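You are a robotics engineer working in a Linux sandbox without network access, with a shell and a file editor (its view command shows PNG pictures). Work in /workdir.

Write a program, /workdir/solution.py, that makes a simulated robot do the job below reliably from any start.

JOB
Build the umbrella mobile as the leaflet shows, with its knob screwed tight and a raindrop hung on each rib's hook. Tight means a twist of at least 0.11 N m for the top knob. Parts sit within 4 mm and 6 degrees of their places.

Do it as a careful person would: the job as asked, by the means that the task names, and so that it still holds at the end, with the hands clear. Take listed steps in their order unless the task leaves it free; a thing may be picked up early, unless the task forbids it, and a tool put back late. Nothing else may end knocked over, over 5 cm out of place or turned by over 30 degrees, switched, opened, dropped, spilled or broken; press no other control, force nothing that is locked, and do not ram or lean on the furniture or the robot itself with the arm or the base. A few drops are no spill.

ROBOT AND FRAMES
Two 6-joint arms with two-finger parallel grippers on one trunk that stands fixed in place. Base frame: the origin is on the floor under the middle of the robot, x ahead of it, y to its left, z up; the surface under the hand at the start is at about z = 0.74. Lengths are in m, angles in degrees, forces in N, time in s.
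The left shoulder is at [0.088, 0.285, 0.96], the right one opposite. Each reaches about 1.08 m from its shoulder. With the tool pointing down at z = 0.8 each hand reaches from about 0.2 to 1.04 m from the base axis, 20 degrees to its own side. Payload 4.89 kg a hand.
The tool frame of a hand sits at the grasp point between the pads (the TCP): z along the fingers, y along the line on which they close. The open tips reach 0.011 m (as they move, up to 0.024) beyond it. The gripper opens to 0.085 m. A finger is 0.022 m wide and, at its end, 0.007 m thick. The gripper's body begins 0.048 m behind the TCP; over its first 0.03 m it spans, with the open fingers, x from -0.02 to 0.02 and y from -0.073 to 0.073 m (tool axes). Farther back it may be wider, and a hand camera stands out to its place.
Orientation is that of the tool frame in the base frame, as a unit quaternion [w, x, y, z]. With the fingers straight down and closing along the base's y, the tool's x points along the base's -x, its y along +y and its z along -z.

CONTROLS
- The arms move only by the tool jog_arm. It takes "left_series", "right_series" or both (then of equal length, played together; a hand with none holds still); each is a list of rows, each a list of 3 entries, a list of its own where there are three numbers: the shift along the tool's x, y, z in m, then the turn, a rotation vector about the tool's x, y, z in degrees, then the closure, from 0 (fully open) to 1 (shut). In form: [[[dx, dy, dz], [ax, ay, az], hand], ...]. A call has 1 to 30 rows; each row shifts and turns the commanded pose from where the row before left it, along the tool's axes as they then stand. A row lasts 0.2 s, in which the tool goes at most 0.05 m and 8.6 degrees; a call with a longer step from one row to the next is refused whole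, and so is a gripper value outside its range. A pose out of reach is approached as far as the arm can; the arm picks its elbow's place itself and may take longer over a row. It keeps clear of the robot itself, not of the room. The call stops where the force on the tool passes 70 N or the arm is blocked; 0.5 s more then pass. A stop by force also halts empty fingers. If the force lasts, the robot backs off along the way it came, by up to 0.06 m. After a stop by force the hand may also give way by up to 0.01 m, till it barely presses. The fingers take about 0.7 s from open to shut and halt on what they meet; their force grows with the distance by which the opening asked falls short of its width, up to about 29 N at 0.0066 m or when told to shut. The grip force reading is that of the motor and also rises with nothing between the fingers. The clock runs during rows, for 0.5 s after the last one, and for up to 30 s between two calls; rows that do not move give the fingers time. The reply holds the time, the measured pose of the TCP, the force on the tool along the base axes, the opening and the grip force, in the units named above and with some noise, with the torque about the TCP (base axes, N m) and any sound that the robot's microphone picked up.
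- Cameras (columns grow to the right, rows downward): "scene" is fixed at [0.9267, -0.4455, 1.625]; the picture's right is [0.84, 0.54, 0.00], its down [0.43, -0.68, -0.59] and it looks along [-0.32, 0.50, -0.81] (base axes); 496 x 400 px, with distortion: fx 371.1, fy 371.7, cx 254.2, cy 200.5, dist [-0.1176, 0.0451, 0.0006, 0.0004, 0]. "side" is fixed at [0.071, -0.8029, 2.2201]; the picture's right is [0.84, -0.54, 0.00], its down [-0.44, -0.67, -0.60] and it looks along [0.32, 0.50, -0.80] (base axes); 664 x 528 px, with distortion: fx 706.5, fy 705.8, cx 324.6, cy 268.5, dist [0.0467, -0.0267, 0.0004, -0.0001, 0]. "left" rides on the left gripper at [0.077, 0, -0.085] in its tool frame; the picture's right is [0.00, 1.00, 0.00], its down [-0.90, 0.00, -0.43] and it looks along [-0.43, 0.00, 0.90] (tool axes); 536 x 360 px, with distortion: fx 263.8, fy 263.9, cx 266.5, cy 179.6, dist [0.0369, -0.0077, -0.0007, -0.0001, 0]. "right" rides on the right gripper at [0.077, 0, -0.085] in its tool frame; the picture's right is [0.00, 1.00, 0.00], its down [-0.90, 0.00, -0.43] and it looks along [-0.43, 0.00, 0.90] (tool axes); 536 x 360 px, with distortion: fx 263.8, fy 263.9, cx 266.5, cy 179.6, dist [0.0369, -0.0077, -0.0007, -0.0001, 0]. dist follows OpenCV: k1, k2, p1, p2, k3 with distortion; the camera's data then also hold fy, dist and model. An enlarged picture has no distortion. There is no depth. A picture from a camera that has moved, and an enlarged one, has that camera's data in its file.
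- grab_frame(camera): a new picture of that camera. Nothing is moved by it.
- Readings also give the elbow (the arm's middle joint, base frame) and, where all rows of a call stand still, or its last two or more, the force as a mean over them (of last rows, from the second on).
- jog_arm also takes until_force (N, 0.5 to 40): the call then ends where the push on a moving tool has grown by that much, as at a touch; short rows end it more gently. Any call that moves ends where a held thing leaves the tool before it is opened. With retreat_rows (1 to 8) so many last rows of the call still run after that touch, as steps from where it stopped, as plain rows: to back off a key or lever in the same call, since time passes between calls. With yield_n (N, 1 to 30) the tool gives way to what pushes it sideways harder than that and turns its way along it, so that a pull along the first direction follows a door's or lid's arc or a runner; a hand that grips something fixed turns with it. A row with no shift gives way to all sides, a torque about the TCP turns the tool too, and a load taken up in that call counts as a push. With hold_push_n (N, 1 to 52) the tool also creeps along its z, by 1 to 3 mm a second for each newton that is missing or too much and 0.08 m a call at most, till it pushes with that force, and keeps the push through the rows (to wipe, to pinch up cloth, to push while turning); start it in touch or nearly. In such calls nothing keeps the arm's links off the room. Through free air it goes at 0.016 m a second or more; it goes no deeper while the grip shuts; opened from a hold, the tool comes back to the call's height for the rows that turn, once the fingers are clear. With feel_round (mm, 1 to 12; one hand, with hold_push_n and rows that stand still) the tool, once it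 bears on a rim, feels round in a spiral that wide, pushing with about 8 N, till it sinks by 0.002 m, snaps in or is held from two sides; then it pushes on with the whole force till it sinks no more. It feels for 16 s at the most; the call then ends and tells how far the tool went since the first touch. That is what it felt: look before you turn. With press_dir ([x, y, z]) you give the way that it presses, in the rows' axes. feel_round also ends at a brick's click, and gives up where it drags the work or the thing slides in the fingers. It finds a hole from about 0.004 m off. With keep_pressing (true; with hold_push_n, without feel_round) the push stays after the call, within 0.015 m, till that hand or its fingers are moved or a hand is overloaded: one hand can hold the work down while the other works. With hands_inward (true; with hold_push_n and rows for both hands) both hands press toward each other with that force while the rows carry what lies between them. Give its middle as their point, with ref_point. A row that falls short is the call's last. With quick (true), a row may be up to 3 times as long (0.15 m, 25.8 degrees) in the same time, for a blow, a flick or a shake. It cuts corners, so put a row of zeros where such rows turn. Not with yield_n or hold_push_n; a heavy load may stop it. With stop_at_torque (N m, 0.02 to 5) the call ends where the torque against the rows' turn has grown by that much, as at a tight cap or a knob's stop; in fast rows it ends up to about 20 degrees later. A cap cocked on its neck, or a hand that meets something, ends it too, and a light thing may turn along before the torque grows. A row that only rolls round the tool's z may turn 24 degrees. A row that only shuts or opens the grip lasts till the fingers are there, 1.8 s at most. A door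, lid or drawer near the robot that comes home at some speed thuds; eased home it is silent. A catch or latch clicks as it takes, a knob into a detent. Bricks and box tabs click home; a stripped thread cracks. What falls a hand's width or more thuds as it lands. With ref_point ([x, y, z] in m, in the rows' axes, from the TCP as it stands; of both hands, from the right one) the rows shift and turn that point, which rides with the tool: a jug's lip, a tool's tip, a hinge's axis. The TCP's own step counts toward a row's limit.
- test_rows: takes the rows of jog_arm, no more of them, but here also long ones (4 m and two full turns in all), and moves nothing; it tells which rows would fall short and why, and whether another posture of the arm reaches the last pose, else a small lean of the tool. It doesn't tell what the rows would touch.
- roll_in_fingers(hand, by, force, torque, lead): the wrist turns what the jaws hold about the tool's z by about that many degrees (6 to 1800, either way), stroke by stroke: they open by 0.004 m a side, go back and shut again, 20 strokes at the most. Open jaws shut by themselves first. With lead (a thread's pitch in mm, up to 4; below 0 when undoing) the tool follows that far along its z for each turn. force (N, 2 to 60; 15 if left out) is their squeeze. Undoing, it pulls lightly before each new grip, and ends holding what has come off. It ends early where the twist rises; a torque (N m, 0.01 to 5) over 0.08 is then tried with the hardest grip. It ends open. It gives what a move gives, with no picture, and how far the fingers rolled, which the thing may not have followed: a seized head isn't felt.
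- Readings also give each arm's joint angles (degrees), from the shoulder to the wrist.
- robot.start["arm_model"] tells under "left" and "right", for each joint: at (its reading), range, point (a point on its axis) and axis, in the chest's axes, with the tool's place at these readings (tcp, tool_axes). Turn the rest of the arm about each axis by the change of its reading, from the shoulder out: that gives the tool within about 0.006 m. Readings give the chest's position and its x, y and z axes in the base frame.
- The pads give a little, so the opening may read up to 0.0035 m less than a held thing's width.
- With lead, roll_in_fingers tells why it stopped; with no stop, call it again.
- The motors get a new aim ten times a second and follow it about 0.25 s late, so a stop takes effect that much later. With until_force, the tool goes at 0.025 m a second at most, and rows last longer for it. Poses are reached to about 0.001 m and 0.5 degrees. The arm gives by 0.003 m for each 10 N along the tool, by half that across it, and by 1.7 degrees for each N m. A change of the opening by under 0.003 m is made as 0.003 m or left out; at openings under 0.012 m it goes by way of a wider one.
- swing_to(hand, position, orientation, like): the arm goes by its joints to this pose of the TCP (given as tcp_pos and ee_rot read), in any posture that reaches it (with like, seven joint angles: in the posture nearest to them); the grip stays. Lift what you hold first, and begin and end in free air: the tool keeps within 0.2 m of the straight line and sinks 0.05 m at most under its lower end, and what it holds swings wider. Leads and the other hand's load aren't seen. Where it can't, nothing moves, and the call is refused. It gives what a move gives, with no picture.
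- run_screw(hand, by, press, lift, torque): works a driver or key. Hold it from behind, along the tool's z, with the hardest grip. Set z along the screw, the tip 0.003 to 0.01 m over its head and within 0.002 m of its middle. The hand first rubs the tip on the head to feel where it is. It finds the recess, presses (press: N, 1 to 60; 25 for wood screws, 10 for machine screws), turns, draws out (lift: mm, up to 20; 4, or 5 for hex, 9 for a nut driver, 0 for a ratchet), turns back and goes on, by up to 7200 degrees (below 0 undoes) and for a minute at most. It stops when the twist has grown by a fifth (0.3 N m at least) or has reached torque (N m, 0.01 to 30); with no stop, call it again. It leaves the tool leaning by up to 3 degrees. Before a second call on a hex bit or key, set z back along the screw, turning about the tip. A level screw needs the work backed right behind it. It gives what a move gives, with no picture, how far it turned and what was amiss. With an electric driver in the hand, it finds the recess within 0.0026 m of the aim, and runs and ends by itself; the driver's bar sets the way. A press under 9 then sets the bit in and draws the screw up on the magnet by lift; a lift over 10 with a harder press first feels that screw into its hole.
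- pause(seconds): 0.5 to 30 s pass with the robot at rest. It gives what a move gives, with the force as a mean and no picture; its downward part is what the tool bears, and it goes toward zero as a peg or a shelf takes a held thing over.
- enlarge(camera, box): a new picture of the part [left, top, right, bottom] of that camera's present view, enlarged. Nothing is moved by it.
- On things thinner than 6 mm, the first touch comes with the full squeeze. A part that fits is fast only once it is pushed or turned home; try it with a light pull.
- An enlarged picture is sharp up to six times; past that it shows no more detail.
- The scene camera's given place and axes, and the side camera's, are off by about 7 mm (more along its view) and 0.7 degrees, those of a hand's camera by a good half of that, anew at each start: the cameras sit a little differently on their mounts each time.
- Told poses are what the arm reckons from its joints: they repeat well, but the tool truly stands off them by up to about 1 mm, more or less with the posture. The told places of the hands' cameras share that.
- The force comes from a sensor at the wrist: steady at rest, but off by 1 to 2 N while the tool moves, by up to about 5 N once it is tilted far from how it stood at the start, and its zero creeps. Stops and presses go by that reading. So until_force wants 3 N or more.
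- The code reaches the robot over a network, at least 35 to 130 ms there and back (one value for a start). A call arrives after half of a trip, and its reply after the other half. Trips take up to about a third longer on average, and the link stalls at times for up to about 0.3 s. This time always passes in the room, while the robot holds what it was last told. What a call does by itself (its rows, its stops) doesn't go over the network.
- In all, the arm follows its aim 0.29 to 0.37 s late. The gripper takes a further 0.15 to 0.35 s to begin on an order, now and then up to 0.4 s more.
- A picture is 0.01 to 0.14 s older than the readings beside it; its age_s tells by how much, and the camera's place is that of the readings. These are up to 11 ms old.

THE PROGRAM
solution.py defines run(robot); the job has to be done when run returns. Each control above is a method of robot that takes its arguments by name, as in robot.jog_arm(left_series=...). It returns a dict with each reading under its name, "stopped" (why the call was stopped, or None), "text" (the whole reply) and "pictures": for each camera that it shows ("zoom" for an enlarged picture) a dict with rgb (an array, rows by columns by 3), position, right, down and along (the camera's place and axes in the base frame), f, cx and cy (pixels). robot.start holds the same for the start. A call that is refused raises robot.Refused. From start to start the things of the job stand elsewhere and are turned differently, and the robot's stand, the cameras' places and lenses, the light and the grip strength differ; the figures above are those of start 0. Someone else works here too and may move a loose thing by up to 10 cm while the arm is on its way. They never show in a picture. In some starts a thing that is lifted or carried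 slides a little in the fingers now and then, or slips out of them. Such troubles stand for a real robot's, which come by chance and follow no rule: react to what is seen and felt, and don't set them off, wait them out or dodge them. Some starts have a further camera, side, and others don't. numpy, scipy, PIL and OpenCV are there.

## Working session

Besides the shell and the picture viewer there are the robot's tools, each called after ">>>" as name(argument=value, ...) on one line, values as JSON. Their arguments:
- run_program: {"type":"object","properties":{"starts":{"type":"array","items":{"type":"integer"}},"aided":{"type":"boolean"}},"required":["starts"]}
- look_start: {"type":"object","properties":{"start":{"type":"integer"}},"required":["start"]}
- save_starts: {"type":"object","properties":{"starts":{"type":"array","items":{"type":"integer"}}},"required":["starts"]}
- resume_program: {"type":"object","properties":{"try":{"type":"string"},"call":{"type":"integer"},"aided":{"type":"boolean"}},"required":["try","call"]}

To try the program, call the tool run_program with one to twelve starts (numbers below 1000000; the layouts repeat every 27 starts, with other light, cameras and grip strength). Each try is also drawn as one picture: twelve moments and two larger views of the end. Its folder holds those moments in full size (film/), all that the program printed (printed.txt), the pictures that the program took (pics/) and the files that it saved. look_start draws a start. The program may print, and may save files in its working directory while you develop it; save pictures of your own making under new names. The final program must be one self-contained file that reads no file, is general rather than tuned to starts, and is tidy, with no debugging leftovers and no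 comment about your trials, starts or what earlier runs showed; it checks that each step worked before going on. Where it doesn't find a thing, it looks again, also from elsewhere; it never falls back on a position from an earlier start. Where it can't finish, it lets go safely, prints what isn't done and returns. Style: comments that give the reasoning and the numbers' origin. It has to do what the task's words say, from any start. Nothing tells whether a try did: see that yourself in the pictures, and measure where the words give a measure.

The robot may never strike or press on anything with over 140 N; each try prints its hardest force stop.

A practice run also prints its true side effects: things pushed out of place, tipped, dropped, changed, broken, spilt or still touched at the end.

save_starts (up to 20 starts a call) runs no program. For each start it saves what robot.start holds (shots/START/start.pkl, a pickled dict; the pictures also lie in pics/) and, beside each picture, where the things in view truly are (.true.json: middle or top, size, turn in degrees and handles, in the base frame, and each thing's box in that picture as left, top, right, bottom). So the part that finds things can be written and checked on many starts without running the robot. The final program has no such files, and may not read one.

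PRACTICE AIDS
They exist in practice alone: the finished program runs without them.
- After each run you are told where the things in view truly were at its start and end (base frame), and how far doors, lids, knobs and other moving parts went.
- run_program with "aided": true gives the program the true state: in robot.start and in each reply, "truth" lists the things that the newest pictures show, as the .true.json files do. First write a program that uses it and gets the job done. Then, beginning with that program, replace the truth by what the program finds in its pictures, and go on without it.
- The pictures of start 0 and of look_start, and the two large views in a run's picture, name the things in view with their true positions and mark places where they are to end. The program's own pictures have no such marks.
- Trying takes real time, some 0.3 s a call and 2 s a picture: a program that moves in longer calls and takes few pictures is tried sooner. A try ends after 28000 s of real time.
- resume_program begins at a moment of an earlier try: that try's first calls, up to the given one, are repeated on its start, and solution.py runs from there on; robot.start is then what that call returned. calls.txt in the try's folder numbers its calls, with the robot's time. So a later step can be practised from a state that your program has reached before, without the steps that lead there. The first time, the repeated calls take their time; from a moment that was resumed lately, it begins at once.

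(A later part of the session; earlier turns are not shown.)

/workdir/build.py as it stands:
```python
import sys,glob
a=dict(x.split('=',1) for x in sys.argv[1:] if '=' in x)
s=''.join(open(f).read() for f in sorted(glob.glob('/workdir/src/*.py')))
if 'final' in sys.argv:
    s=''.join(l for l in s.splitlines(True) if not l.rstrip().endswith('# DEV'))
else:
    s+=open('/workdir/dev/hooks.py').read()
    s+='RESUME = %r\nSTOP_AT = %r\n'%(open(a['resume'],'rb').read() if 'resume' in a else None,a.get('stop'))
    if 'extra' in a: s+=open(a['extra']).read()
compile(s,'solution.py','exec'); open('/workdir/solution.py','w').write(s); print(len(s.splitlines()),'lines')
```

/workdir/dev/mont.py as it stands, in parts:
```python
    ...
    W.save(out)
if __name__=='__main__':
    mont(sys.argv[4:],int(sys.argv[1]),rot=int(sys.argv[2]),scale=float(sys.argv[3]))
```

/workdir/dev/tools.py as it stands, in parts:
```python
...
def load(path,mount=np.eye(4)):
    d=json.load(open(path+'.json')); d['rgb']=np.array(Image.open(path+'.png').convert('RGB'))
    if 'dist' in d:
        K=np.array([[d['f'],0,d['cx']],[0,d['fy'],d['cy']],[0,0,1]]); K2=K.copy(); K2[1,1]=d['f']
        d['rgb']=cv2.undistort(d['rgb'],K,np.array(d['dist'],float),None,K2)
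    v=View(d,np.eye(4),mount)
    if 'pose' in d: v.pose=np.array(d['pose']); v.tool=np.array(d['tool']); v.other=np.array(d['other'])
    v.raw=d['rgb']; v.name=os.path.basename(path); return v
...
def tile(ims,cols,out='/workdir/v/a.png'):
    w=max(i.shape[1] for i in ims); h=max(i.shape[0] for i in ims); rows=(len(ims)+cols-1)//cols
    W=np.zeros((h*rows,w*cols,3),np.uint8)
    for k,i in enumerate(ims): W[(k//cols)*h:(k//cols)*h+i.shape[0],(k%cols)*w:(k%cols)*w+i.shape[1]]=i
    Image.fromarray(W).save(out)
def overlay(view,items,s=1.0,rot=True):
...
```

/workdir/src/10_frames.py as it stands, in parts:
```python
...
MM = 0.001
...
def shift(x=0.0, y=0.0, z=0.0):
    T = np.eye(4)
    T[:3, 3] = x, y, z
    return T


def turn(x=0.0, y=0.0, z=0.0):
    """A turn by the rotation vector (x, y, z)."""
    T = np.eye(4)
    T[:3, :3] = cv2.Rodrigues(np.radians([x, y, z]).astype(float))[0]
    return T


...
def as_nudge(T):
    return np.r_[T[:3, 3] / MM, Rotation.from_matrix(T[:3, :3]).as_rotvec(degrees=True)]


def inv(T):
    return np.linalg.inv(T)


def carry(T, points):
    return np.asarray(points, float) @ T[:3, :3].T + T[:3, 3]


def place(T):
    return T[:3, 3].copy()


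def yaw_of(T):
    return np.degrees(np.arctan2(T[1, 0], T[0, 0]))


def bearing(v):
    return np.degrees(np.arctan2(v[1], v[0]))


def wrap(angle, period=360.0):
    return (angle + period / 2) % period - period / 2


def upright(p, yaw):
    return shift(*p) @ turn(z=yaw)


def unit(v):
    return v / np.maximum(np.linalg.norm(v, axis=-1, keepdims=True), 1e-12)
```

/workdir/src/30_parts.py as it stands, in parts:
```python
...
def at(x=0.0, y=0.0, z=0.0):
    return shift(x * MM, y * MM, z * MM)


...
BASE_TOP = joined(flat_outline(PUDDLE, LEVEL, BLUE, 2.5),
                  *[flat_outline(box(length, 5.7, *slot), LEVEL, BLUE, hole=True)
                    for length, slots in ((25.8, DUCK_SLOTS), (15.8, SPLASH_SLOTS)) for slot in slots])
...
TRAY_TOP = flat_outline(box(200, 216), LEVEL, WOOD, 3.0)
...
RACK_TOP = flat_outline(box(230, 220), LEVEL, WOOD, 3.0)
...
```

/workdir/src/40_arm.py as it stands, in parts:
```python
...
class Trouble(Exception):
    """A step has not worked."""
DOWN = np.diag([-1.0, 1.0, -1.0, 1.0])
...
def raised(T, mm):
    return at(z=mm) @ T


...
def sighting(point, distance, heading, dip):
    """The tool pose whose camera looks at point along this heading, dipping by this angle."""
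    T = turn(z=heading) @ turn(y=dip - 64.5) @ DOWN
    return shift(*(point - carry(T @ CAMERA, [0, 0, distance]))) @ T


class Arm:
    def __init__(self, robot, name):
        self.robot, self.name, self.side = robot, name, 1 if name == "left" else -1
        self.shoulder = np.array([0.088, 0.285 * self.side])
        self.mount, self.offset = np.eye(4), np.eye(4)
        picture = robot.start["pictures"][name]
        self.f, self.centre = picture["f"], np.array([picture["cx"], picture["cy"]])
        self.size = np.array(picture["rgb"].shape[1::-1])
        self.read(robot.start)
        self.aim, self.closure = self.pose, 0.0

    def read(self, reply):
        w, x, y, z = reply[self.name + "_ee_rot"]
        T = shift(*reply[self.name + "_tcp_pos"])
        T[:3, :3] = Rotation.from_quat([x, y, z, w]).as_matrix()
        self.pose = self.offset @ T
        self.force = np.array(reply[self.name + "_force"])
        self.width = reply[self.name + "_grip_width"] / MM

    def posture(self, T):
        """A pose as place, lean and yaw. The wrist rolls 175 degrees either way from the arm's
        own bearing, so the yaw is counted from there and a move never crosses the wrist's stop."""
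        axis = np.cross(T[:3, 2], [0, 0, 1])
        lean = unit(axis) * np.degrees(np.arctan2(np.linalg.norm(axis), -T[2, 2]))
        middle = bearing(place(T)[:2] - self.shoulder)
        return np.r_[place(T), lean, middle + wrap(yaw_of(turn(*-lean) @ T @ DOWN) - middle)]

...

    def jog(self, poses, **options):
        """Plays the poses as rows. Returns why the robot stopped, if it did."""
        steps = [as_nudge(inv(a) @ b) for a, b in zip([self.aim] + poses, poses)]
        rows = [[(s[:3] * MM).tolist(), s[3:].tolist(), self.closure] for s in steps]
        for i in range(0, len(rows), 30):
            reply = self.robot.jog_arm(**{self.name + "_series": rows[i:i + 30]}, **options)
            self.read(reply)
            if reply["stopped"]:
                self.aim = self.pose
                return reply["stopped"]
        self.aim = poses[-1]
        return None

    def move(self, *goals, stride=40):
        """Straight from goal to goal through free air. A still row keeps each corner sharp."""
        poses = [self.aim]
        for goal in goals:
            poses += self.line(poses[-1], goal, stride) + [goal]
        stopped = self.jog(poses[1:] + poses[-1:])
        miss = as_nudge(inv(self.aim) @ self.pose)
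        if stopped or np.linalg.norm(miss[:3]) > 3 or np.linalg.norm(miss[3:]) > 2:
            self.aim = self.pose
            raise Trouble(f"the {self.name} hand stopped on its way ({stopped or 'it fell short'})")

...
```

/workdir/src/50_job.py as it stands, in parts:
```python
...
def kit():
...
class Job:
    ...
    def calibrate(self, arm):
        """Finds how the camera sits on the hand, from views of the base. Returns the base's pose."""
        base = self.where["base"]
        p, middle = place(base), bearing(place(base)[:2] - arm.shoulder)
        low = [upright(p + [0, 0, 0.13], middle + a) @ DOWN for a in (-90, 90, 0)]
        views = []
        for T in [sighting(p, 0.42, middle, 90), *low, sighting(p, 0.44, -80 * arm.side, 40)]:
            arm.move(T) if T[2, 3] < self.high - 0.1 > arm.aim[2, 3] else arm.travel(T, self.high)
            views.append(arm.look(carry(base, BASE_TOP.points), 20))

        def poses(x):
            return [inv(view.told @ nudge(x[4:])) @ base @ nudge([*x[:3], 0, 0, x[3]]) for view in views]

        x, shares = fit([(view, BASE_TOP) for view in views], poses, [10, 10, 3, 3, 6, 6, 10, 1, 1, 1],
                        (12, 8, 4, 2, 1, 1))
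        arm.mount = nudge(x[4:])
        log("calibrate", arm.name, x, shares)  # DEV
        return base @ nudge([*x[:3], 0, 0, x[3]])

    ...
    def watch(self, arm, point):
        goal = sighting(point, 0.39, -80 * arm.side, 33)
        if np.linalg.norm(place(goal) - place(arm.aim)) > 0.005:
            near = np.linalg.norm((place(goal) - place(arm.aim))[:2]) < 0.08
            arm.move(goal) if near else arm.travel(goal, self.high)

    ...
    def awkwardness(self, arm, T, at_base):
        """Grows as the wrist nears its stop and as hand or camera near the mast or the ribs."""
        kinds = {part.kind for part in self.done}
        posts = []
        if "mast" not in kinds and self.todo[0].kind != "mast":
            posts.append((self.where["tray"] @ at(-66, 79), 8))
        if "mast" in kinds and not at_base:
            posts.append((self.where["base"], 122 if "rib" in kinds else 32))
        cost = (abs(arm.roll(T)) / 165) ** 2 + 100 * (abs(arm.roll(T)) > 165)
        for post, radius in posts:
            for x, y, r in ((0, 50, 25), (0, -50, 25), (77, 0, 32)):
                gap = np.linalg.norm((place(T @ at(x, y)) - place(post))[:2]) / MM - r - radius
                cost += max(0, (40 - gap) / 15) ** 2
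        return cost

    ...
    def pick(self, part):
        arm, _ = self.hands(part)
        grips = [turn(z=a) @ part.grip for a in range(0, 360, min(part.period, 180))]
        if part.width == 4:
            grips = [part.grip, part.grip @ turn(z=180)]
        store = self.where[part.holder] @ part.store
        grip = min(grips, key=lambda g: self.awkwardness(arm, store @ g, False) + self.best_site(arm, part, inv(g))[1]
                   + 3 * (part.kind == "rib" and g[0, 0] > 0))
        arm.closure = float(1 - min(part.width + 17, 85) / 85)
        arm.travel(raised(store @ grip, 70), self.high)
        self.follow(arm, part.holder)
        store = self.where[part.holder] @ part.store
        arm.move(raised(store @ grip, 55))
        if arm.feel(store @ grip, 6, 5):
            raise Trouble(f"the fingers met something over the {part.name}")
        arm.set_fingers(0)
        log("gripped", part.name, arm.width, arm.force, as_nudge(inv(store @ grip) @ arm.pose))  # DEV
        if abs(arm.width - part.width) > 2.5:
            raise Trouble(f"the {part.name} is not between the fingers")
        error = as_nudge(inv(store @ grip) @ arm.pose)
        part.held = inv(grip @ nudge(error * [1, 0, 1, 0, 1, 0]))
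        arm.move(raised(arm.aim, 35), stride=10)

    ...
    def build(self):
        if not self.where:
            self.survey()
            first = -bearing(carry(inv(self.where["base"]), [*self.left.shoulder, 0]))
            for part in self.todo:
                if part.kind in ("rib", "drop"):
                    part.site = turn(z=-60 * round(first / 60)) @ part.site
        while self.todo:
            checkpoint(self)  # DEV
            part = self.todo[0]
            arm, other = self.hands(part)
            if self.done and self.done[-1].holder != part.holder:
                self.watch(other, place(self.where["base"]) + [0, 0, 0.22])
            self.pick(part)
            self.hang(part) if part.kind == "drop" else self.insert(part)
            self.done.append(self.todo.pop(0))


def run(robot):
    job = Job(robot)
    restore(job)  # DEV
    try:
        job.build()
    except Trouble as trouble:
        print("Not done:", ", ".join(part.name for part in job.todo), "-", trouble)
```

>>> run_program(starts=[0,1,7])

```text
start 0: the program ran to its end; ended at 13 s after 7 calls; force stops 0; side effects: none; picture: runs/008_start0/film.png
truly, at the start (base frame, m): puddle base middle [0.659, 0.022, 0.758], turned -18.0 degrees; plywood duck middle [0.6, -0.352, 0.772], turned -54.0 degrees; plywood duck middle [0.637, -0.326, 0.772], turned -54.0 degrees; plywood splash middle [0.674, -0.299, 0.772], turned -54.0 degrees; plywood splash middle [0.712, -0.272, 0.772], turned -54.0 degrees; mobile mast middle [0.653, -0.149, 0.849], turned -54.0 degrees; slotted hub middle [0.541, -0.246, 0.772], turned -54.0 degrees; umbrella rib middle [0.634, 0.234, 0.782], turned -92.0 degrees; hanging raindrop middle [0.639, 0.349, 0.781],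 turned -92.0 degrees; umbrella rib middle [0.67, 0.233, 0.782], turned -92.0 degrees; hanging raindrop middle [0.675, 0.348, 0.781], turned -92.0 degrees; umbrella rib middle [0.706, 0.231, 0.782], turned -92.0 degrees; hanging raindrop middle [0.711, 0.346, 0.781], turned -92.0 degrees; umbrella rib middle [0.742, 0.23, 0.782], turned -92.0 degrees; hanging raindrop middle [0.747, 0.345, 0.781], turned -92.0 degrees; umbrella rib middle [0.778, 0.228, 0.782], turned -92.0 degrees
truly, at the end (base frame, m): puddle base middle [0.659, 0.022, 0.758], turned -18.0 degrees; plywood duck middle [0.6, -0.352, 0.772], turned -54.0 degrees; plywood duck middle [0.637, -0.326, 0.772], turned -54.0 degrees; plywood splash middle [0.674, -0.299, 0.772], turned -54.0 degrees; plywood splash middle [0.712, -0.272, 0.772], turned -54.0 degrees; mobile mast middle [0.653, -0.149, 0.849], turned -54.0 degrees; slotted hub middle [0.541, -0.246, 0.772], turned -54.0 degrees; umbrella rib middle [0.634, 0.234, 0.782], turned -92.0 degrees; hanging raindrop middle [0.639, 0.349, 0.781], turned -92.0 degrees; umbrella rib middle [0.67, 0.233, 0.782], turned -92.0 degrees; hanging raindrop middle [0.675, 0.348, 0.781], turned -92.0 degrees; umbrella rib middle [0.706, 0.231, 0.782], turned -92.0 degrees; hanging raindrop middle [0.711, 0.346, 0.781], turned -92.0 degrees; umbrella rib middle [0.742, 0.23, 0.782], turned -92.0 degrees; hanging raindrop middle [0.747, 0.345, 0.781], turned -92.0 degrees; umbrella rib middle [0.778, 0.228, 0.782], turned -92.0 degrees
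Not done: duck 1, duck 2, splash 1, splash 2, mast, hub, rib 1, rib 2, rib 3, rib 4, rib 5, rib 6, cap, knob, drop 1, drop 2, drop 3, drop 4, drop 5, drop 6 - the left hand stopped on its way (it fell short)

start 1: the program ran to its end; ended at 13 s after 7 calls; force stops 0; side effects: none; picture: runs/008_start1/film.png
truly, at the start (base frame, m): puddle base middle [0.747, -0.039, 0.758], turned 6.0 degrees; plywood duck middle [0.673, -0.347, 0.772], turned -87.0 degrees; plywood duck middle [0.719, -0.345, 0.772], turned -87.0 degrees; plywood splash middle [0.765, -0.342, 0.772], turned -87.0 degrees; plywood splash middle [0.811, -0.339, 0.772], turned -87.0 degrees; mobile mast middle [0.828, -0.204, 0.849], turned -87.0 degrees; slotted hub middle [0.681, -0.226, 0.772], turned -87.0 degrees; umbrella rib middle [0.541, 0.255, 0.782], turned -118.0 degrees; hanging raindrop middle [0.596, 0.356, 0.781], turned -118.0 degrees; umbrella rib middle [0.573, 0.238, 0.782], turned -118.0 degrees; hanging raindrop middle [0.627, 0.339, 0.781], turned -118.0 degrees; umbrella rib middle [0.604, 0.221, 0.782], turned -118.0 degrees; hanging raindrop middle [0.659, 0.322, 0.781], turned -118.0 degrees; umbrella rib middle [0.636, 0.204, 0.782], turned -118.0 degrees; hanging raindrop middle [0.691, 0.305, 0.781], turned -118.0 degrees; umbrella rib middle [0.668, 0.186, 0.782], turned -118.0 degrees
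truly, at the end (base frame, m): puddle base middle [0.747, -0.039, 0.758], turned 6.0 degrees; plywood duck middle [0.673, -0.347, 0.772], turned -87.0 degrees; plywood duck middle [0.719, -0.345, 0.772], turned -87.0 degrees; plywood splash middle [0.765, -0.342, 0.772], turned -87.0 degrees; plywood splash middle [0.811, -0.339, 0.772], turned -87.0 degrees; mobile mast middle [0.828, -0.204, 0.849], turned -87.0 degrees; slotted hub middle [0.681, -0.226, 0.772], turned -87.0 degrees; umbrella rib middle [0.541, 0.255, 0.782], turned -118.0 degrees; hanging raindrop middle [0.596, 0.356, 0.781], turned -118.0 degrees; umbrella rib middle [0.573, 0.238, 0.782], turned -118.0 degrees; hanging raindrop middle [0.627, 0.339, 0.781], turned -118.0 degrees; umbrella rib middle [0.604, 0.221, 0.782], turned -118.0 degrees; hanging raindrop middle [0.659, 0.322, 0.781], turned -118.0 degrees; umbrella rib middle [0.636, 0.204, 0.782], turned -118.0 degrees; hanging raindrop middle [0.691, 0.305, 0.781], turned -118.0 degrees; umbrella rib middle [0.668, 0.186, 0.782], turned -118.0 degrees
Not done: duck 1, duck 2, splash 1, splash 2, mast, hub, rib 1, rib 2, rib 3, rib 4, rib 5, rib 6, cap, knob, drop 1, drop 2, drop 3, drop 4, drop 5, drop 6 - the left hand stopped on its way (it fell short)

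start 7: the program ran to its end; ended at 13 s after 7 calls; force stops 0; side effects: none; picture: runs/008_start7/film.png
truly, at the start (base frame, m): puddle base middle [0.735, -0.023, 0.758], turned 178.0 degrees; plywood duck middle [0.634, -0.336, 0.772], turned -76.0 degrees; plywood duck middle [0.678, -0.325, 0.772], turned -76.0 degrees; plywood splash middle [0.723, -0.313, 0.772], turned -76.0 degrees; plywood splash middle [0.768, -0.302, 0.772], turned -76.0 degrees; mobile mast middle [0.759, -0.166, 0.849], turned -76.0 degrees; slotted hub middle [0.618, -0.215, 0.772], turned -76.0 degrees; umbrella rib middle [0.569, 0.276, 0.782], turned -117.0 degrees; hanging raindrop middle [0.621, 0.378, 0.781], turned -117.0 degrees; umbrella rib middle [0.601, 0.259, 0.782], turned -117.0 degrees; hanging raindrop middle [0.653, 0.362, 0.781], turned -117.0 degrees; umbrella rib middle [0.633, 0.243, 0.782], turned -117.0 degrees; hanging raindrop middle [0.685, 0.346, 0.781], turned -117.0 degrees; umbrella rib middle [0.666, 0.227, 0.782], turned -117.0 degrees; hanging raindrop middle [0.717, 0.33, 0.781], turned -117.0 degrees; umbrella rib middle [0.698, 0.211, 0.782], turned -117.0 degrees
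truly, at the end (base frame, m): puddle base middle [0.735, -0.023, 0.758], turned 178.0 degrees; plywood duck middle [0.634, -0.336, 0.772], turned -76.0 degrees; plywood duck middle [0.678, -0.325, 0.772], turned -76.0 degrees; plywood splash middle [0.723, -0.313, 0.772], turned -76.0 degrees; plywood splash middle [0.768, -0.302, 0.772], turned -76.0 degrees; mobile mast middle [0.759, -0.166, 0.849], turned -76.0 degrees; slotted hub middle [0.618, -0.215, 0.772], turned -76.0 degrees; umbrella rib middle [0.569, 0.276, 0.782], turned -117.0 degrees; hanging raindrop middle [0.621, 0.378, 0.781], turned -117.0 degrees; umbrella rib middle [0.601, 0.259, 0.782], turned -117.0 degrees; hanging raindrop middle [0.653, 0.362, 0.781], turned -117.0 degrees; umbrella rib middle [0.633, 0.243, 0.782], turned -117.0 degrees; hanging raindrop middle [0.685, 0.346, 0.781], turned -117.0 degrees; umbrella rib middle [0.666, 0.227, 0.782], turned -117.0 degrees; hanging raindrop middle [0.717, 0.33, 0.781], turned -117.0 degrees; umbrella rib middle [0.698, 0.211, 0.782], turned -117.0 degrees
Not done: duck 1, duck 2, splash 1, splash 2, mast, hub, rib 1, rib 2, rib 3, rib 4, rib 5, rib 6, cap, knob, drop 1, drop 2, drop 3, drop 4, drop 5, drop 6 - the left hand stopped on its way (it fell short)
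```

```bash
cd /workdir && cat runs/008_start0/log.txt; tail -32 runs/008_start0/replies.txt | cut -c1-400
```

```text
c2 p1 t3 find rack 0.7 0.41355634 [[0.8]] [0.7286 0.2658 0.7415 yaw -92.40]
c4 p2 t6 find tray 0.7 0.854864 [[0.97]] [0.6217 -0.2494 0.7643 yaw -54.19]
c6 p3 t10 find base 0.7 0.92666996 [[0.93]] [0.6538 0.0190 0.7552 yaw -18.13]
right_wrist_torque: [-0.03, 0.02, -0.01]
right_grip_width: 0.0851
right_finger_force: 0.0
right_joint angles: [8.6, 12.1, 0.0, 76.2, 82.8, 89.0, 8.3]
right_elbow: [0.147, -0.4, 1.376]
left joints allow a turn about the tool's z of: [190.0, -150.0]
chest position: [0.0001, -0.0, 0.96]
chest axes: [[1.0, 0.0, 0.0], [0.0, 1.0, 0.0], [0.0, 0.0, 1.0]]
c6 enlarge {'camera': 'left', 'box': [0, 0, 536, 360]}
1.01 times; it has an f, cx and cy of its own
c7 jog_arm {}
time: 13.0
left_tcp_pos: [0.6695, 0.0103, 1.0808]
left_ee_rot: [-0.188, 0.184, 0.964, 0.046]
left_force: [0.4, 0.1, 0.4]
left_wrist_torque: [-0.03, 0.04, -0.02]
left_grip_width: 0.0851
left_finger_force: 0.1
left_joint angles: [23.5, 60.8, 0.0, 2.6, 41.1, 90.4, 2.0]
left_elbow: [0.3971, 0.265, 1.167]
left hand out of reach, approached as far as the arm can: row 8 (row 8: joint 3 at its end (1 is at the shoulder); short by 0.018 m and 5.0 degrees)
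right_tcp_pos: [0.5901, -0.2001, 1.1365]
right_ee_rot: [-0.049, -0.002, 0.999, 0.002]
right_force: [0.0, 0.5, 0.3]
right_wrist_torque: [-0.06, 0.0, -0.02]
right_grip_width: 0.0851
right_finger_force: 0.1
right_joint angles: [8.6, 12.1, 0.0, 76.3, 82.8, 89.0, 8.3]
right_elbow: [0.147, -0.4, 1.376]
left joints allow a turn about the tool's z of: [170.0, -170.0]
chest position: [0.0001, -0.0, 0.96]
chest axes: [[1.0, 0.0, 0.0], [0.0, 1.0, -0.0001], [0.0, 0.0001, 1.0]]
```

```bash
cd /workdir && cat > dev/t.py <<'EOF'
exec(open('/workdir/dev/tools.py').read())
import pickle
d=pickle.load(open('shots/0/start.pkl','rb'))
for s in ('left','right'):
    m=d['arm_model'][s]
    for k,v in m.items():
        if k=='joints':
            for j in v: print(j)
        else: print(k,v)
print(d['text'][:1200])
for s in range(14):
    d=pickle.load(open(f'shots/{s}/start.pkl','rb')); th={}
    for c in ('scene','left','right','side'):
        f=f'shots/{s}/pics/000_{c}.true.json'
        if os.path.exists(f):
            for t in json.load(open(f))['things']: th.setdefault(t['name'],set()).add(tuple(t['centre'][:2]))
    far=lambda n,y:max(np.hypot(p[0]-.088,p[1]-y) for p in th[n])
    print(s,d['chest position'],'rib %.3f drop %.3f splash %.3f mast %.3f baseL %.3f baseR %.3f'%(far('umbrella rib',.285),far('hanging raindrop',.285),far('plywood splash',-.285),far('mobile mast',-.285),far('puddle base',.285),far('puddle base',-.285)),len(th['umbrella rib']),len(th['hanging raindrop']))
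EOF
python3 dev/t.py
```

```text
at [-11.52, 0.87, 0.0, 102.47, 103.35, 89.98, -11.52]
range [[-170.0, 170.0], [-95.0, 112.0], [0.0, 0.0], [2.0, 164.0], [-66.0, 273.0], [-170.0, 170.0], [-175.0, 175.0]]
point [[0.06, 0.42, 0.0], [0.0876, 0.2848, 0.0], [0.0876, 0.2848, 0.0], [0.0677, 0.4144, 0.425], [0.4415, 0.4906, 0.3345], [0.4668, 0.3662, 0.3345], [0.5648, 0.3861, 0.2345]]
axis [[0.0, 0.0, -1.0], [-0.1998, 0.9798, 0.0], [0.0, 0.0, 0.0], [-0.1998, 0.9798, 0.0], [0.1998, -0.9798, 0.0], [0.9798, 0.1998, 0.0002], [-0.0003, 0.0002, 1.0]]
slides [False, False, False, False, False, False, False]
tcp [0.5649, 0.3861, 0.0925]
tool_axes [[-1.0, -0.0001, -0.0003], [-0.0001, 1.0, -0.0002], [0.0003, -0.0002, -1.0]]
at [11.15, 2.86, 0.0, 101.2, 104.03, 89.95, 10.94]
range [[-170.0, 170.0], [-95.0, 112.0], [0.0, 0.0], [2.0, 164.0], [-66.0, 273.0], [-170.0, 170.0], [-175.0, 175.0]]
point [[0.06, -0.42, 0.0], [0.0333, -0.2846, 0.0], [0.0333, -0.2846, 0.0], [0.0795, -0.409, 0.4245], [0.4525, -0.3355, 0.3292], [0.428, -0.2109, 0.3292], [0.526, -0.1915, 0.2292]]
axis [[0.0, 0.0, 1.0], [-0.1933, 0.9811, 0.0], [0.0, 0.0, 0.0], [-0.1933, 0.9811, 0.0], [0.1933, -0.9811, 0.0], [-0.9811, -0.1933, 0.0006], [-0.0007, 0.0008, -1.0]]
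slides [False, False, False, False, False, False, False]
tcp [0.5259, -0.1914, 0.0871]
tool_axes [[-1.0, -0.0037, 0.0007], [-0.0037, 1.0, 0.0008], [-0.0007, 0.0008, -1.0]]
time: 0.0
left_tcp_pos: [0.5651, 0.3861, 1.0526]
left_ee_rot: [0.0, 0.0, 1.0, 0.0]
left_force: [0.0, 0.0, 0.0]
left_wrist_torque: [0.0, 0.0, 0.0]
left_grip_width: 0.0851
left_finger_force: 0.2
left_joint angles: [-11.5, 0.9, 0.0, 102.5, 103.4, 90.0, -11.5]
left_elbow: [0.0681, 0.414, 1.3849]
right_tcp_pos: [0.526, -0.1914, 1.0472]
right_ee_rot: [0.0, -0.002, 1.0, 0.0]
right_force: [0.0, 0.0, 0.0]
right_wrist_torque: [0.0, 0.0, 0.0]
right_grip_width: 0.0851
right_finger_force: 0.0
right_joint angles: [11.1, 2.9, 0.0, 101.2, 104.0, 89.9, 10.9]
right_elbow: [0.0788, -0.409, 1.3839]
chest position: [0.0001, -0.0, 0.96]
chest axes: [[1.0, -0.0002, 0.0], [0.0002, 1.0, 0.0], [0.0, 0.0, 1.0]]
0 [0.0001, -0.0, 0.96] rib 0.692 drop 0.662 splash 0.624 mast 0.581 baseL 0.629 baseR 0.648 5 4
1 [0.0002, -0.0002, 0.96] rib 0.588 drop 0.603 splash 0.725 mast 0.744 baseL 0.734 baseR 0.703 5 4
2 [0.0, 0.0001, 0.9601] rib 0.614 drop 0.532 splash 0.706 mast 0.740 baseL 0.697 baseR 0.681 5 4
3 [-0.0002, -0.0001, 0.9601] rib 0.579 drop 0.547 splash 0.537 mast 0.582 baseL 0.458 baseR 0.470 5 4
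4 [-0.0, -0.0001, 0.9599] rib 0.623 drop 0.596 splash 0.614 mast 0.566 baseL 0.586 baseR 0.580 5 4
5 [0.0003, 0.0, 0.9599] rib 0.611 drop 0.567 splash 0.724 mast 0.784 baseL 0.576 baseR 0.539 5 4
6 [0.0001, -0.0, 0.96] rib 0.811 drop 0.767 splash 0.728 mast 0.735 baseL 0.762 baseR 0.795 5 4
7 [-0.0, 0.0, 0.9598] rib 0.614 drop 0.631 splash 0.680 mast 0.681 baseL 0.717 baseR 0.698 5 4
8 [0.0, -0.0002, 0.9599] rib 0.712 drop 0.636 splash 0.797 mast 0.880 baseL 0.710 baseR 0.762 5 4
9 [0.0001, -0.0, 0.96] rib 0.576 drop 0.510 splash 0.701 mast 0.721 baseL 0.643 baseR 0.650 5 4
10 [0.0001, 0.0001, 0.96] rib 0.803 drop 0.783 splash 0.665 mast 0.709 baseL 0.602 baseR 0.644 5 4
11 [-0.0001, 0.0, 0.9601] rib 0.633 drop 0.599 splash 0.720 mast 0.715 baseL 0.601 baseR 0.600 5 4
12 [0.0001, 0.0, 0.96] rib 0.787 drop 0.781 splash 0.657 mast 0.719 baseL 0.740 baseR 0.761 5 4
13 [0.0, -0.0001, 0.96] rib 0.843 drop 0.778 splash 0.817 mast 0.810 baseL 0.682 baseR 0.666 5 4
```

```bash
cd /workdir && python3 - <<'EOF'
s=open('src/40_arm.py').read()
s=s.replace("self.shoulder = np.array([0.088, 0.285 * self.side])","self.shoulder = np.array([0.06, 0.42 * self.side, 0.96])")
a=s.index("    def posture(self, T):"); b=s.index("    def jog(self")
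s=s[:a]+'''    # From the arm model: the wrist's centre is 0.242 m behind the TCP and 0.133 m beside the plane
    # in which the arm bends; a link of 0.1 m leads to it from the end of the forearm, and upper arm
    # and forearm are 0.817 m together, of which 0.812 m leave the elbow slightly bent.

    def heading(self, T):
        """The bearing of the arm's plane with the tool at T."""
        wrist = (carry(T, [0, 0, -0.242]) - self.shoulder)[:2]
        return bearing(wrist) + self.side * np.degrees(np.arcsin(0.133 / max(np.linalg.norm(wrist), 0.15)))

    def reaches(self, T):
        ahead = turn(z=self.heading(T))[:3, :3]
        wrist = carry(T, [0, 0, -0.242]) - self.shoulder
        forearm = (wrist - 0.1 * unit(np.cross(T[:3, 2], ahead[:, 1]))) @ ahead
        return np.hypot(forearm[0], forearm[2]) < 0.812

    def eased(self, T):
        """T, with the fingers leaning away from the robot as far as it takes to reach it."""
        axis = -turn(z=self.heading(T))[:3, 1]
        for lean in np.arange(0, 45, 0.5):
            leaning = shift(*place(T)) @ turn(*lean * axis) @ shift(*-place(T)) @ T
            if self.reaches(leaning):
                return leaning
        raise Trouble(f"the {self.name} hand cannot reach that far")

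    def posture(self, T):
        """A pose as place, lean and yaw. The wrist rolls 175 degrees either way from the arm's
        heading, so the yaw is counted from there and a move never crosses the wrist's stop."""
        axis = np.cross(T[:3, 2], [0, 0, 1])
        lean = unit(axis) * np.degrees(np.arctan2(np.linalg.norm(axis), -T[2, 2]))
        middle = self.heading(T)
        return np.r_[place(T), lean, middle + wrap(yaw_of(turn(*-lean) @ T @ DOWN) - middle)]

    def roll(self, T):
        return self.posture(T)[6] - self.heading(T)

    def line(self, start, goal, stride):
        """Poses from start to goal, at most stride (mm) and a row's 8.6 degrees apart."""
        a, b = self.posture(start), self.posture(goal)
        n = int(max(np.linalg.norm((b - a)[:3]) / (stride * MM), np.linalg.norm((b - a)[3:]) / 8.4)) + 1
        while True:
            poses = [self.eased(shift(*q[:3]) @ turn(*q[3:6]) @ turn(z=q[6]) @ DOWN) for q in np.linspace(a, b, n + 1)[1:]]
            if all(np.linalg.norm(as_nudge(inv(p) @ q)[3:]) < 8.5 for p, q in zip([start] + poses, poses)):
                return poses
            n += 1 + n // 4

'''+s[b:]
s=s.replace('''            poses += self.line(poses[-1], goal, stride) + [goal]
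''','''            poses += self.line(poses[-1], goal, stride)
            poses += poses[-1:]
''')
open('src/40_arm.py','w').write(s)
s=open('src/50_job.py').read()
s=s.replace("p, middle = place(base), bearing(place(base)[:2] - arm.shoulder)","p, middle = place(base), arm.heading(base @ DOWN)")
s=s.replace("for T in [sighting(p, 0.42, middle, 90), *low,","for T in [raised(low[2], 180), *low,")
s=s.replace("[*self.left.shoulder, 0]","self.left.shoulder * [1, 0.68, 1]")
s=s.replace('''        cost = (abs(arm.roll(T)) / 165) ** 2 + 100 * (abs(arm.roll(T)) > 165)
''','''        cost = (abs(arm.roll(T)) / 165) ** 2 + 100 * (abs(arm.roll(T)) > 165) + 20 * (not arm.reaches(raised(T, 30)))
''')
s=s.replace('''            grips = [part.grip, part.grip @ turn(z=180)]
''','''            grips = [part.grip, part.grip @ turn(z=180)]
        if part.kind == "mast":
            grips = [turn(z=a) @ part.grip @ at(z=19) @ turn(y=p) @ at(z=-19) for p in (0, 12, -12) for a in range(0, 360, 60)]
''')
s=s.replace('''+ 3 * (part.kind == "rib" and g[0, 0] > 0))''','''+ 3 * (part.kind == "rib" and g[0, 0] > 0) + 5 * (g[2, 2] > -0.99))''')
s=s.replace('''        if np.linalg.norm(place(goal) - place(arm.aim)) > 0.005:''','''        if np.linalg.norm(place(goal) - place(arm.aim)) > 0.01:''')
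open('src/50_job.py','w').write(s)
EOF
python3 build.py && cat > dev/t.py <<'EOF'
exec(open('/workdir/dev/tools.py').read())
import pickle,types
d=pickle.load(open('shots/0/start.pkl','rb')); r=types.SimpleNamespace(start=d)
L,R=Arm(r,'left'),Arm(r,'right'); print(L.heading(L.pose),R.heading(R.pose))
T=shift(0.6695, 0.0103, 1.0808); T[:3,:3]=Rotation.from_quat([0.184, 0.964, 0.046,-0.188]).as_matrix()
print(L.heading(T),[L.reaches(raised(T,-k)) for k in (0,5,10,15,20)])
for x in (.9,.95,1.0): print([round(np.linalg.norm(as_nudge(inv(T)@L.eased(T))[3:]),1) for T in [upright([x,.3,z],0)@DOWN for z in (.82,.86,.9,.95,1.05)]])
EOF
python3 dev/t.py
```

```text
904 lines
11.392033331822219 11.28373966137539
-23.596674205600785 [np.False_, np.False_, np.False_, np.True_, np.True_]
[np.float64(0.0), np.float64(0.0), np.float64(0.0), np.float64(0.0), np.float64(0.0)]
[np.float64(0.0), np.float64(0.0), np.float64(0.0), np.float64(2.5), np.float64(9.5)]
[np.float64(8.0), np.float64(9.0), np.float64(10.5), np.float64(13.5), np.float64(20.5)]
```

>>> run_program(starts=[0,8])

```text
start 0: the program ran to its end; ended at 219 s after 137 calls; force stops 0; side effects: mob mast is still touched; picture: runs/009_start0/film.png
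truly, at the start (base frame, m): puddle base middle [0.659, 0.022, 0.758], turned -18.0 degrees; plywood duck middle [0.6, -0.352, 0.772], turned -54.0 degrees; plywood duck middle [0.637, -0.326, 0.772], turned -54.0 degrees; plywood splash middle [0.674, -0.299, 0.772], turned -54.0 degrees; plywood splash middle [0.712, -0.272, 0.772], turned -54.0 degrees; mobile mast middle [0.653, -0.149, 0.849], turned -54.0 degrees; slotted hub middle [0.541, -0.246, 0.772], turned -54.0 degrees; umbrella rib middle [0.634, 0.234, 0.782], turned -92.0 degrees; hanging raindrop middle [0.639, 0.349, 0.781], turned -92.0 degrees; umbrella rib middle [0.67, 0.233, 0.782], turned -92.0 degrees; hanging raindrop middle [0.675, 0.348, 0.781], turned -92.0 degrees; umbrella rib middle [0.706, 0.231, 0.782], turned -92.0 degrees; hanging raindrop middle [0.711, 0.346, 0.781], turned -92.0 degrees; umbrella rib middle [0.742, 0.23, 0.782], turned -92.0 degrees; hanging raindrop middle [0.747, 0.345, 0.781], turned -92.0 degrees; umbrella rib middle [0.778, 0.228, 0.782], turned -92.0 degrees
truly, at the end (base frame, m): puddle base middle [0.659, 0.022, 0.758], turned -18.0 degrees; plywood duck middle [0.683, -0.033, 0.774], turned -18.0 degrees; plywood duck middle [0.594, -0.005, 0.774], turned -18.0 degrees; plywood splash middle [0.711, 0.037, 0.774], turned -18.0 degrees; plywood splash middle [0.612, 0.069, 0.774], turned 162.0 degrees; mobile mast middle [0.652, 0.021, 0.854], turned -78.0 degrees; slotted hub middle [0.541, -0.246, 0.772], turned -54.0 degrees; umbrella rib middle [0.634, 0.234, 0.782], turned -92.0 degrees; hanging raindrop middle [0.639, 0.349, 0.781], turned -92.0 degrees; umbrella rib middle [0.67, 0.233, 0.782], turned -92.0 degrees; hanging raindrop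 middle [0.675, 0.348, 0.781], turned -92.0 degrees; umbrella rib middle [0.706, 0.231, 0.782], turned -92.0 degrees; hanging raindrop middle [0.711, 0.346, 0.781], turned -92.0 degrees; umbrella rib middle [0.742, 0.23, 0.782], turned -92.0 degrees; hanging raindrop middle [0.747, 0.345, 0.781], turned -92.0 degrees; umbrella rib middle [0.778, 0.228, 0.782], turned -92.0 degrees
Not done: mast, hub, rib 1, rib 2, rib 3, rib 4, rib 5, rib 6, cap, knob, drop 1, drop 2, drop 3, drop 4, drop 5, drop 6 - the mast is not home

start 8: the program ran to its end; ended at 119 s after 66 calls; force stops 0; side effects: mob duck is still touched; picture: runs/009_start8/film.png
truly, at the start (base frame, m): puddle base middle [0.764, 0.067, 0.758], turned 177.0 degrees; plywood duck middle [0.756, -0.214, 0.772], turned -112.0 degrees; plywood duck middle [0.799, -0.231, 0.772], turned -112.0 degrees; plywood splash middle [0.842, -0.248, 0.772], turned -112.0 degrees; plywood splash middle [0.885, -0.264, 0.772], turned -112.0 degrees; mobile mast middle [0.957, -0.149, 0.849], turned -112.0 degrees; slotted hub middle [0.814, -0.107, 0.772], turned -112.0 degrees; umbrella rib middle [0.674, 0.267, 0.782], turned -60.0 degrees; hanging raindrop middle [0.616, 0.366, 0.781], turned -60.0 degrees; umbrella rib middle [0.705, 0.285, 0.782], turned -60.0 degrees; hanging raindrop middle [0.647, 0.385, 0.781], turned -60.0 degrees; umbrella rib middle [0.736, 0.303, 0.782], turned -60.0 degrees; hanging raindrop middle [0.678, 0.403, 0.781], turned -60.0 degrees; umbrella rib middle [0.767, 0.321, 0.782], turned -60.0 degrees; hanging raindrop middle [0.709, 0.421, 0.781], turned -60.0 degrees; umbrella rib middle [0.798, 0.339, 0.782], turned -60.0 degrees
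truly, at the end (base frame, m): puddle base middle [0.764, 0.067, 0.758], turned 177.0 degrees; plywood duck middle [0.726, 0.115, 0.774], turned 177.0 degrees; plywood duck middle [0.82, 0.11, 0.786], turned 177.0 degrees; plywood splash middle [0.842, -0.247, 0.772], turned -112.0 degrees; plywood splash middle [0.885, -0.264, 0.772], turned -112.0 degrees; mobile mast middle [0.956, -0.149, 0.849], turned -112.0 degrees; slotted hub middle [0.814, -0.107, 0.772], turned -112.0 degrees; umbrella rib middle [0.674, 0.267, 0.782], turned -60.0 degrees; hanging raindrop middle [0.616, 0.366, 0.781], turned -60.0 degrees; umbrella rib middle [0.705, 0.285, 0.782], turned -60.0 degrees; hanging raindrop middle [0.647, 0.385, 0.781], turned -60.0 degrees; umbrella rib middle [0.736, 0.303, 0.782], turned -60.0 degrees; hanging raindrop middle [0.678, 0.403, 0.781], turned -60.0 degrees; umbrella rib middle [0.767, 0.321, 0.782], turned -60.0 degrees; hanging raindrop middle [0.709, 0.421, 0.781], turned -60.0 degrees; umbrella rib middle [0.798, 0.339, 0.782], turned -60.0 degrees
Not done: duck 2, splash 1, splash 2, mast, hub, rib 1, rib 2, rib 3, rib 4, rib 5, rib 6, cap, knob, drop 1, drop 2, drop 3, drop 4, drop 5, drop 6 - the duck 2 is not home
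```

```bash
cd /workdir; cat runs/009_start0/log.txt runs/009_start8/log.txt | cut -c1-190
```

```text
c2 p1 t3 find rack 0.7 0.41355634 [[0.8]] [0.7286 0.2658 0.7415 yaw -92.40]
c4 p2 t6 find tray 0.7 0.861725 [[0.97]] [0.6217 -0.2494 0.7644 yaw -54.17]
c6 p3 t10 find base 0.7 0.92633533 [[0.93]] [0.6541 0.0190 0.7552 yaw -18.12]
c16 p8 t32 calibrate left [-2.93  0.78  0.8  -0.08 -0.91  1.76 -7.63  0.19  0.18  0.21] [0.91 0.82 0.81 0.81 0.98]
c27 p13 t56 calibrate right [-0.38  0.5   2.1   0.24  3.3   4.28  2.69  0.07 -0.37  0.15] [0.84 0.81 0.82 0.77 0.86]
c27 p13 t56 base [0.6516 0.0206 0.7628 yaw -18.21] offset [0.0002 -0.0006 -0.0021 yaw 0.00]
c27 p13 t56 == checkpoint duck 1
c29 p14 t62 follow tray [ 2.67  4.63 -0.39  0.    0.   -0.23] [[0.44]]
c32 p14 t69 gripped duck 1 4 [-2.2 -1.4 -0.4] [ 0.73 -0.1   1.39  0.1   0.2   0.11]
c35 p15 t76 inspect duck 1 [ 0.28  0.    0.37 -0.   -0.51 -0.  ] [0.64]
c37 p16 t78 follow base [ 0.12  0.29 -0.2   0.    0.    0.18] [[0.5]]
c42 p18 t83 felt duck 1 6 [-0.18 -0.3  -0.03 -0.01 -0.01  0.04] [-0.4 -1.2  1.3]
c43 p18 t85 felt duck 1 10 [-0.28 -0.27 -0.03 -0.01 -0.01  0.04] [-0.4 -0.9  1.2]
c49 p22 t89 == checkpoint duck 2
c51 p23 t94 follow tray [-0.02  0.06 -0.18  0.    0.    0.06] [[0.55]]
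c54 p23 t101 gripped duck 2 4 [-1.  -0.4  0. ] [ 0.8  -0.09  0.59  0.21  0.15  0.17]
c57 p24 t108 inspect duck 2 [ 0.01  0.    0.46 -0.   -0.38 -0.  ] [0.65]
c59 p25 t110 follow base [ 0.29 -0.05 -0.16  0.    0.    0.16] [[0.53]]
c64 p27 t116 felt duck 2 6 [ 0.14 -0.29  0.66  0.2   0.02  0.19] [-0.6 -0.5  0.7]
c65 p27 t117 felt duck 2 10 [ 0.14 -0.29  0.66  0.18 -0.1   0.19] [-0.6 -0.6  1.3]
c71 p31 t121 == checkpoint splash 1
c73 p32 t126 follow tray [-0.03 -0.04  0.32  0.    0.   -0.02] [[0.56]]
c76 p32 t133 gripped splash 1 4 [-0.5  0.1  0.2] [ 1.27 -0.61  0.49  0.    0.26 -0.1 ]
c79 p33 t141 inspect splash 1 [-0.28  0.    0.24  0.   -0.43 -0.  ] [0.6]
c81 p34 t142 follow base [-0.32 -0.24  0.08  0.    0.   -0.14] [[0.45]]
c86 p36 t148 felt splash 1 6 [-0.41 -0.13  0.44 -0.04 -0.22 -0.06] [-0.1 -0.3  1.1]
c87 p36 t149 felt splash 1 10 [-0.19 -0.1   0.54  0.04 -0.46 -0.06] [ 0.7 -2.3  8.9]
c93 p40 t153 == checkpoint splash 2
c96 p41 t162 follow tray [0.19 0.13 0.4  0.   0.   0.03] [[0.63]]
c99 p41 t168 gripped splash 2 4 [ 0.7  0.1 -0.3] [-0.84  0.81  0.89 -0.   -0.26 -0.07]
c103 p42 t178 inspect splash 2 [-1.78  0.    1.03  0.   -0.44 -0.  ] [0.53]
c105 p43 t180 follow base [0.14 0.16 0.01 0.   0.   0.34] [[0.53]]
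c110 p45 t186 felt splash 2 6 [-0.26  0.11  1.04  0.11 -0.2   0.17] [ 0.  -0.5  0.7]
c111 p45 t187 felt splash 2 10 [-0.26  0.11  1.04  0.11 -0.2   0.17] [-0.4 -0.6  0.6]
c117 p49 t191 == checkpoint mast
c119 p50 t196 follow tray [-0.3  -0.15  0.29  0.    0.   -0.08] [[0.56]]
c122 p50 t202 gripped mast 9.9 [-0.5 -0.3 -0.5] [ 1.01  1.25  0.49 -0.07 -0.14 -0.04]
c127 p52 t209 inspect mast [-0.79  0.64 -1.48  0.51 -0.21  0.  ] [0.87 0.76]
c129 p53 t211 follow base [-0.08 -0.33 -0.28  0.    0.   -0.33] [[0.71]]
c134 p55 t217 felt mast 6 [-0.2   0.25 -3.28 -0.18 -0.03  0.19] [ 0.6 -0.6  0.5]
c135 p55 t219 felt mast 10 [-0.73  0.34 -3.28 -0.06 -0.13  0.19] [-0.1  0.   1. ]
c2 p1 t3 find rack 0.7 0.45588428 [[0.76]] [0.7323 0.3407 0.7536 yaw -59.52]
c4 p2 t7 find tray 0.7 0.68829334 [[0.95]] [0.8548 -0.1842 0.7670 yaw -111.52]
c6 p3 t10 find base 0.7 0.8764207 [[0.97]] [0.7697 0.0662 0.7666 yaw 176.83]
c16 p8 t33 calibrate left [-0.16 -2.82  1.91 -0.68  3.44 -1.4   2.55  0.   -0.16  0.54] [0.85 0.78 0.79 0.77 0.93]
c27 p13 t58 calibrate right [-0.84 -1.6   0.29  0.65  3.81 -0.13  5.8  -0.13  0.08  0.03] [0.81 0.75 0.8  0.78 0.95]
c27 p13 t58 base [0.7700 0.0690 0.7639 yaw 176.15] offset [-0.0009 -0.0015 -0.0003 yaw 0.00]
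c27 p13 t58 == checkpoint duck 1
c29 p14 t62 follow tray [0.58 1.81 0.39 0.   0.   0.01] [[0.55]]
c32 p14 t69 gripped duck 1 4 [-0.6 -0.1  0.5] [ 0.16  0.02 -0.   -0.06  0.09  0.19]
c35 p15 t77 inspect duck 1 [-4.33  0.    1.11  0.   -0.33 -0.  ] [0.58]
c37 p16 t79 follow base [-0.63 -0.07 -0.17  0.    0.    0.64] [[0.57]]
c42 p18 t85 felt duck 1 6 [-0.08 -0.37  1.24  0.13  0.03  0.23] [ 0.2 -0.7  0.9]
c43 p18 t86 felt duck 1 10 [-0.17 -0.37  1.24  0.13  0.03  0.23] [ 0.1 -0.7  0.9]
c49 p22 t90 == checkpoint duck 2
c51 p23 t96 follow tray [ 0.46 -0.09  0.61  0.    0.    0.03] [[0.61]]
c54 p23 t103 gripped duck 2 4 [ 0.2 -0.9  0.6] [ 0.58  0.25  0.6  -0.09 -0.06 -0.13]
c57 p24 t111 inspect duck 2 [-4.94  0.    0.98  0.   -0.71 -0.  ] [0.57]
c59 p25 t113 follow base [ 0.27  0.38 -0.09  0.    0.   -0.21] [[0.59]]
c64 p27 t118 felt duck 2 6 [  0.26   0.15 -10.76  -1.3   -1.87  -0.1 ] [-0.2 -0.5  0.9]
```

```bash
cd /workdir && cat > dev/show.py <<'EOF'
exec(open('/workdir/dev/tools.py').read())
PARTS={p.name:p for p in kit()}
def q(run,n):
    d=glob.glob('/workdir/runs/%s'%run.replace(':','_start').zfill(0))[0]; f=d+'/q%03d'%int(n); v=load(f); j=json.load(open(f+'.json'))
    v.j=j; v.where={k:np.array(T) for k,T in j['where'].items()}; v.part=PARTS.get(j['part']); v.held=None if j['held'] is None else np.array(j['held'])
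    v.worker=v.tool if v.part is None or (j['arm']=='right')==(v.part.holder=='tray') else v.other
    v.name='%s q%d %s %s %s'%(run,int(n),j['arm'][0],j['by'],j['part']); return v
if __name__=='__main__' and len(sys.argv)>3:
    cols,ov=int(sys.argv[1]),sys.argv[2]; ims=[]; run=None
    for a in sys.argv[3:]:
        if ':' in a: run=a; continue
        for n in (range(int(a.split('-')[0]),int(a.split('-')[1])+1) if '-' in a else [a]):
            v=q(run,n); it=[]
            if 'w' in ov: it+=[(v.where[k],m) for k,m in (('base',BASE_TOP),('tray',TRAY_TOP),('rack',RACK_TOP)) if k in v.where]
            if 'h' in ov and v.held is not None: it+=[(v.worker@v.held,v.part.model)]
            ims.append(overlay(v,it,float(os.environ.get('S',1))))
    tile(ims,cols)
EOF
python3 dev/show.py 3 wh 009:8 2 14 15 16 23 24 25 26 27 009:0 51 52 54; grep -A12 "^c134 " runs/009_start0/replies.txt | cut -c1-300;  grep -A22 "^c135 " runs/009_start0/replies.txt | grep -v "^left" | cut -c1-300
```

```text
c134 jog_arm {'until_force': 6}
time: 217.3
left_tcp_pos: [0.6135, 0.2345, 1.0656]
left_ee_rot: [0.208, 0.618, 0.738, -0.175]
left_force: [-0.5, -0.1, 0.3]
left_wrist_torque: [0.04, -0.06, 0.03]
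left_grip_width: 0.0851
left_finger_force: 0.2
left_joint angles: [-8.0, 5.7, 0.0, 101.0, 108.0, 58.5, -87.6]
left_elbow: [0.1029, 0.4188, 1.383]
right_tcp_pos: [0.65, 0.0203, 0.9122]
right_ee_rot: [-0.001, -0.103, 0.995, 0.006]
right_force: [0.6, -0.6, 0.5]
c135 jog_arm {'until_force': 10}
time: 218.7
right_tcp_pos: [0.6505, 0.0205, 0.9122]
right_ee_rot: [0.0, -0.103, 0.995, 0.005]
right_force: [-0.1, 0.0, 1.0]
right_wrist_torque: [0.02, -0.16, -0.02]
right_grip_width: 0.0099
right_finger_force: 28.3
right_joint angles: [26.0, 37.4, 0.0, 74.0, 111.6, 89.4, 14.2]
right_elbow: [0.2891, -0.2999, 1.2969]
right joints allow a turn about the tool's z of: [160.0, -190.0]
chest position: [-0.0, -0.0, 0.96]
chest axes: [[1.0, 0.0, 0.0001], [0.0, 1.0, 0.0], [-0.0001, 0.0, 1.0]]
stopped in row 4 (right hand): the force on the tool changed by as much as was asked; the commanded pose now lies on the row's line, as far along as the tool got
c136 enlarge {'camera': 'left', 'box': [199, 106, 334, 196]}
```

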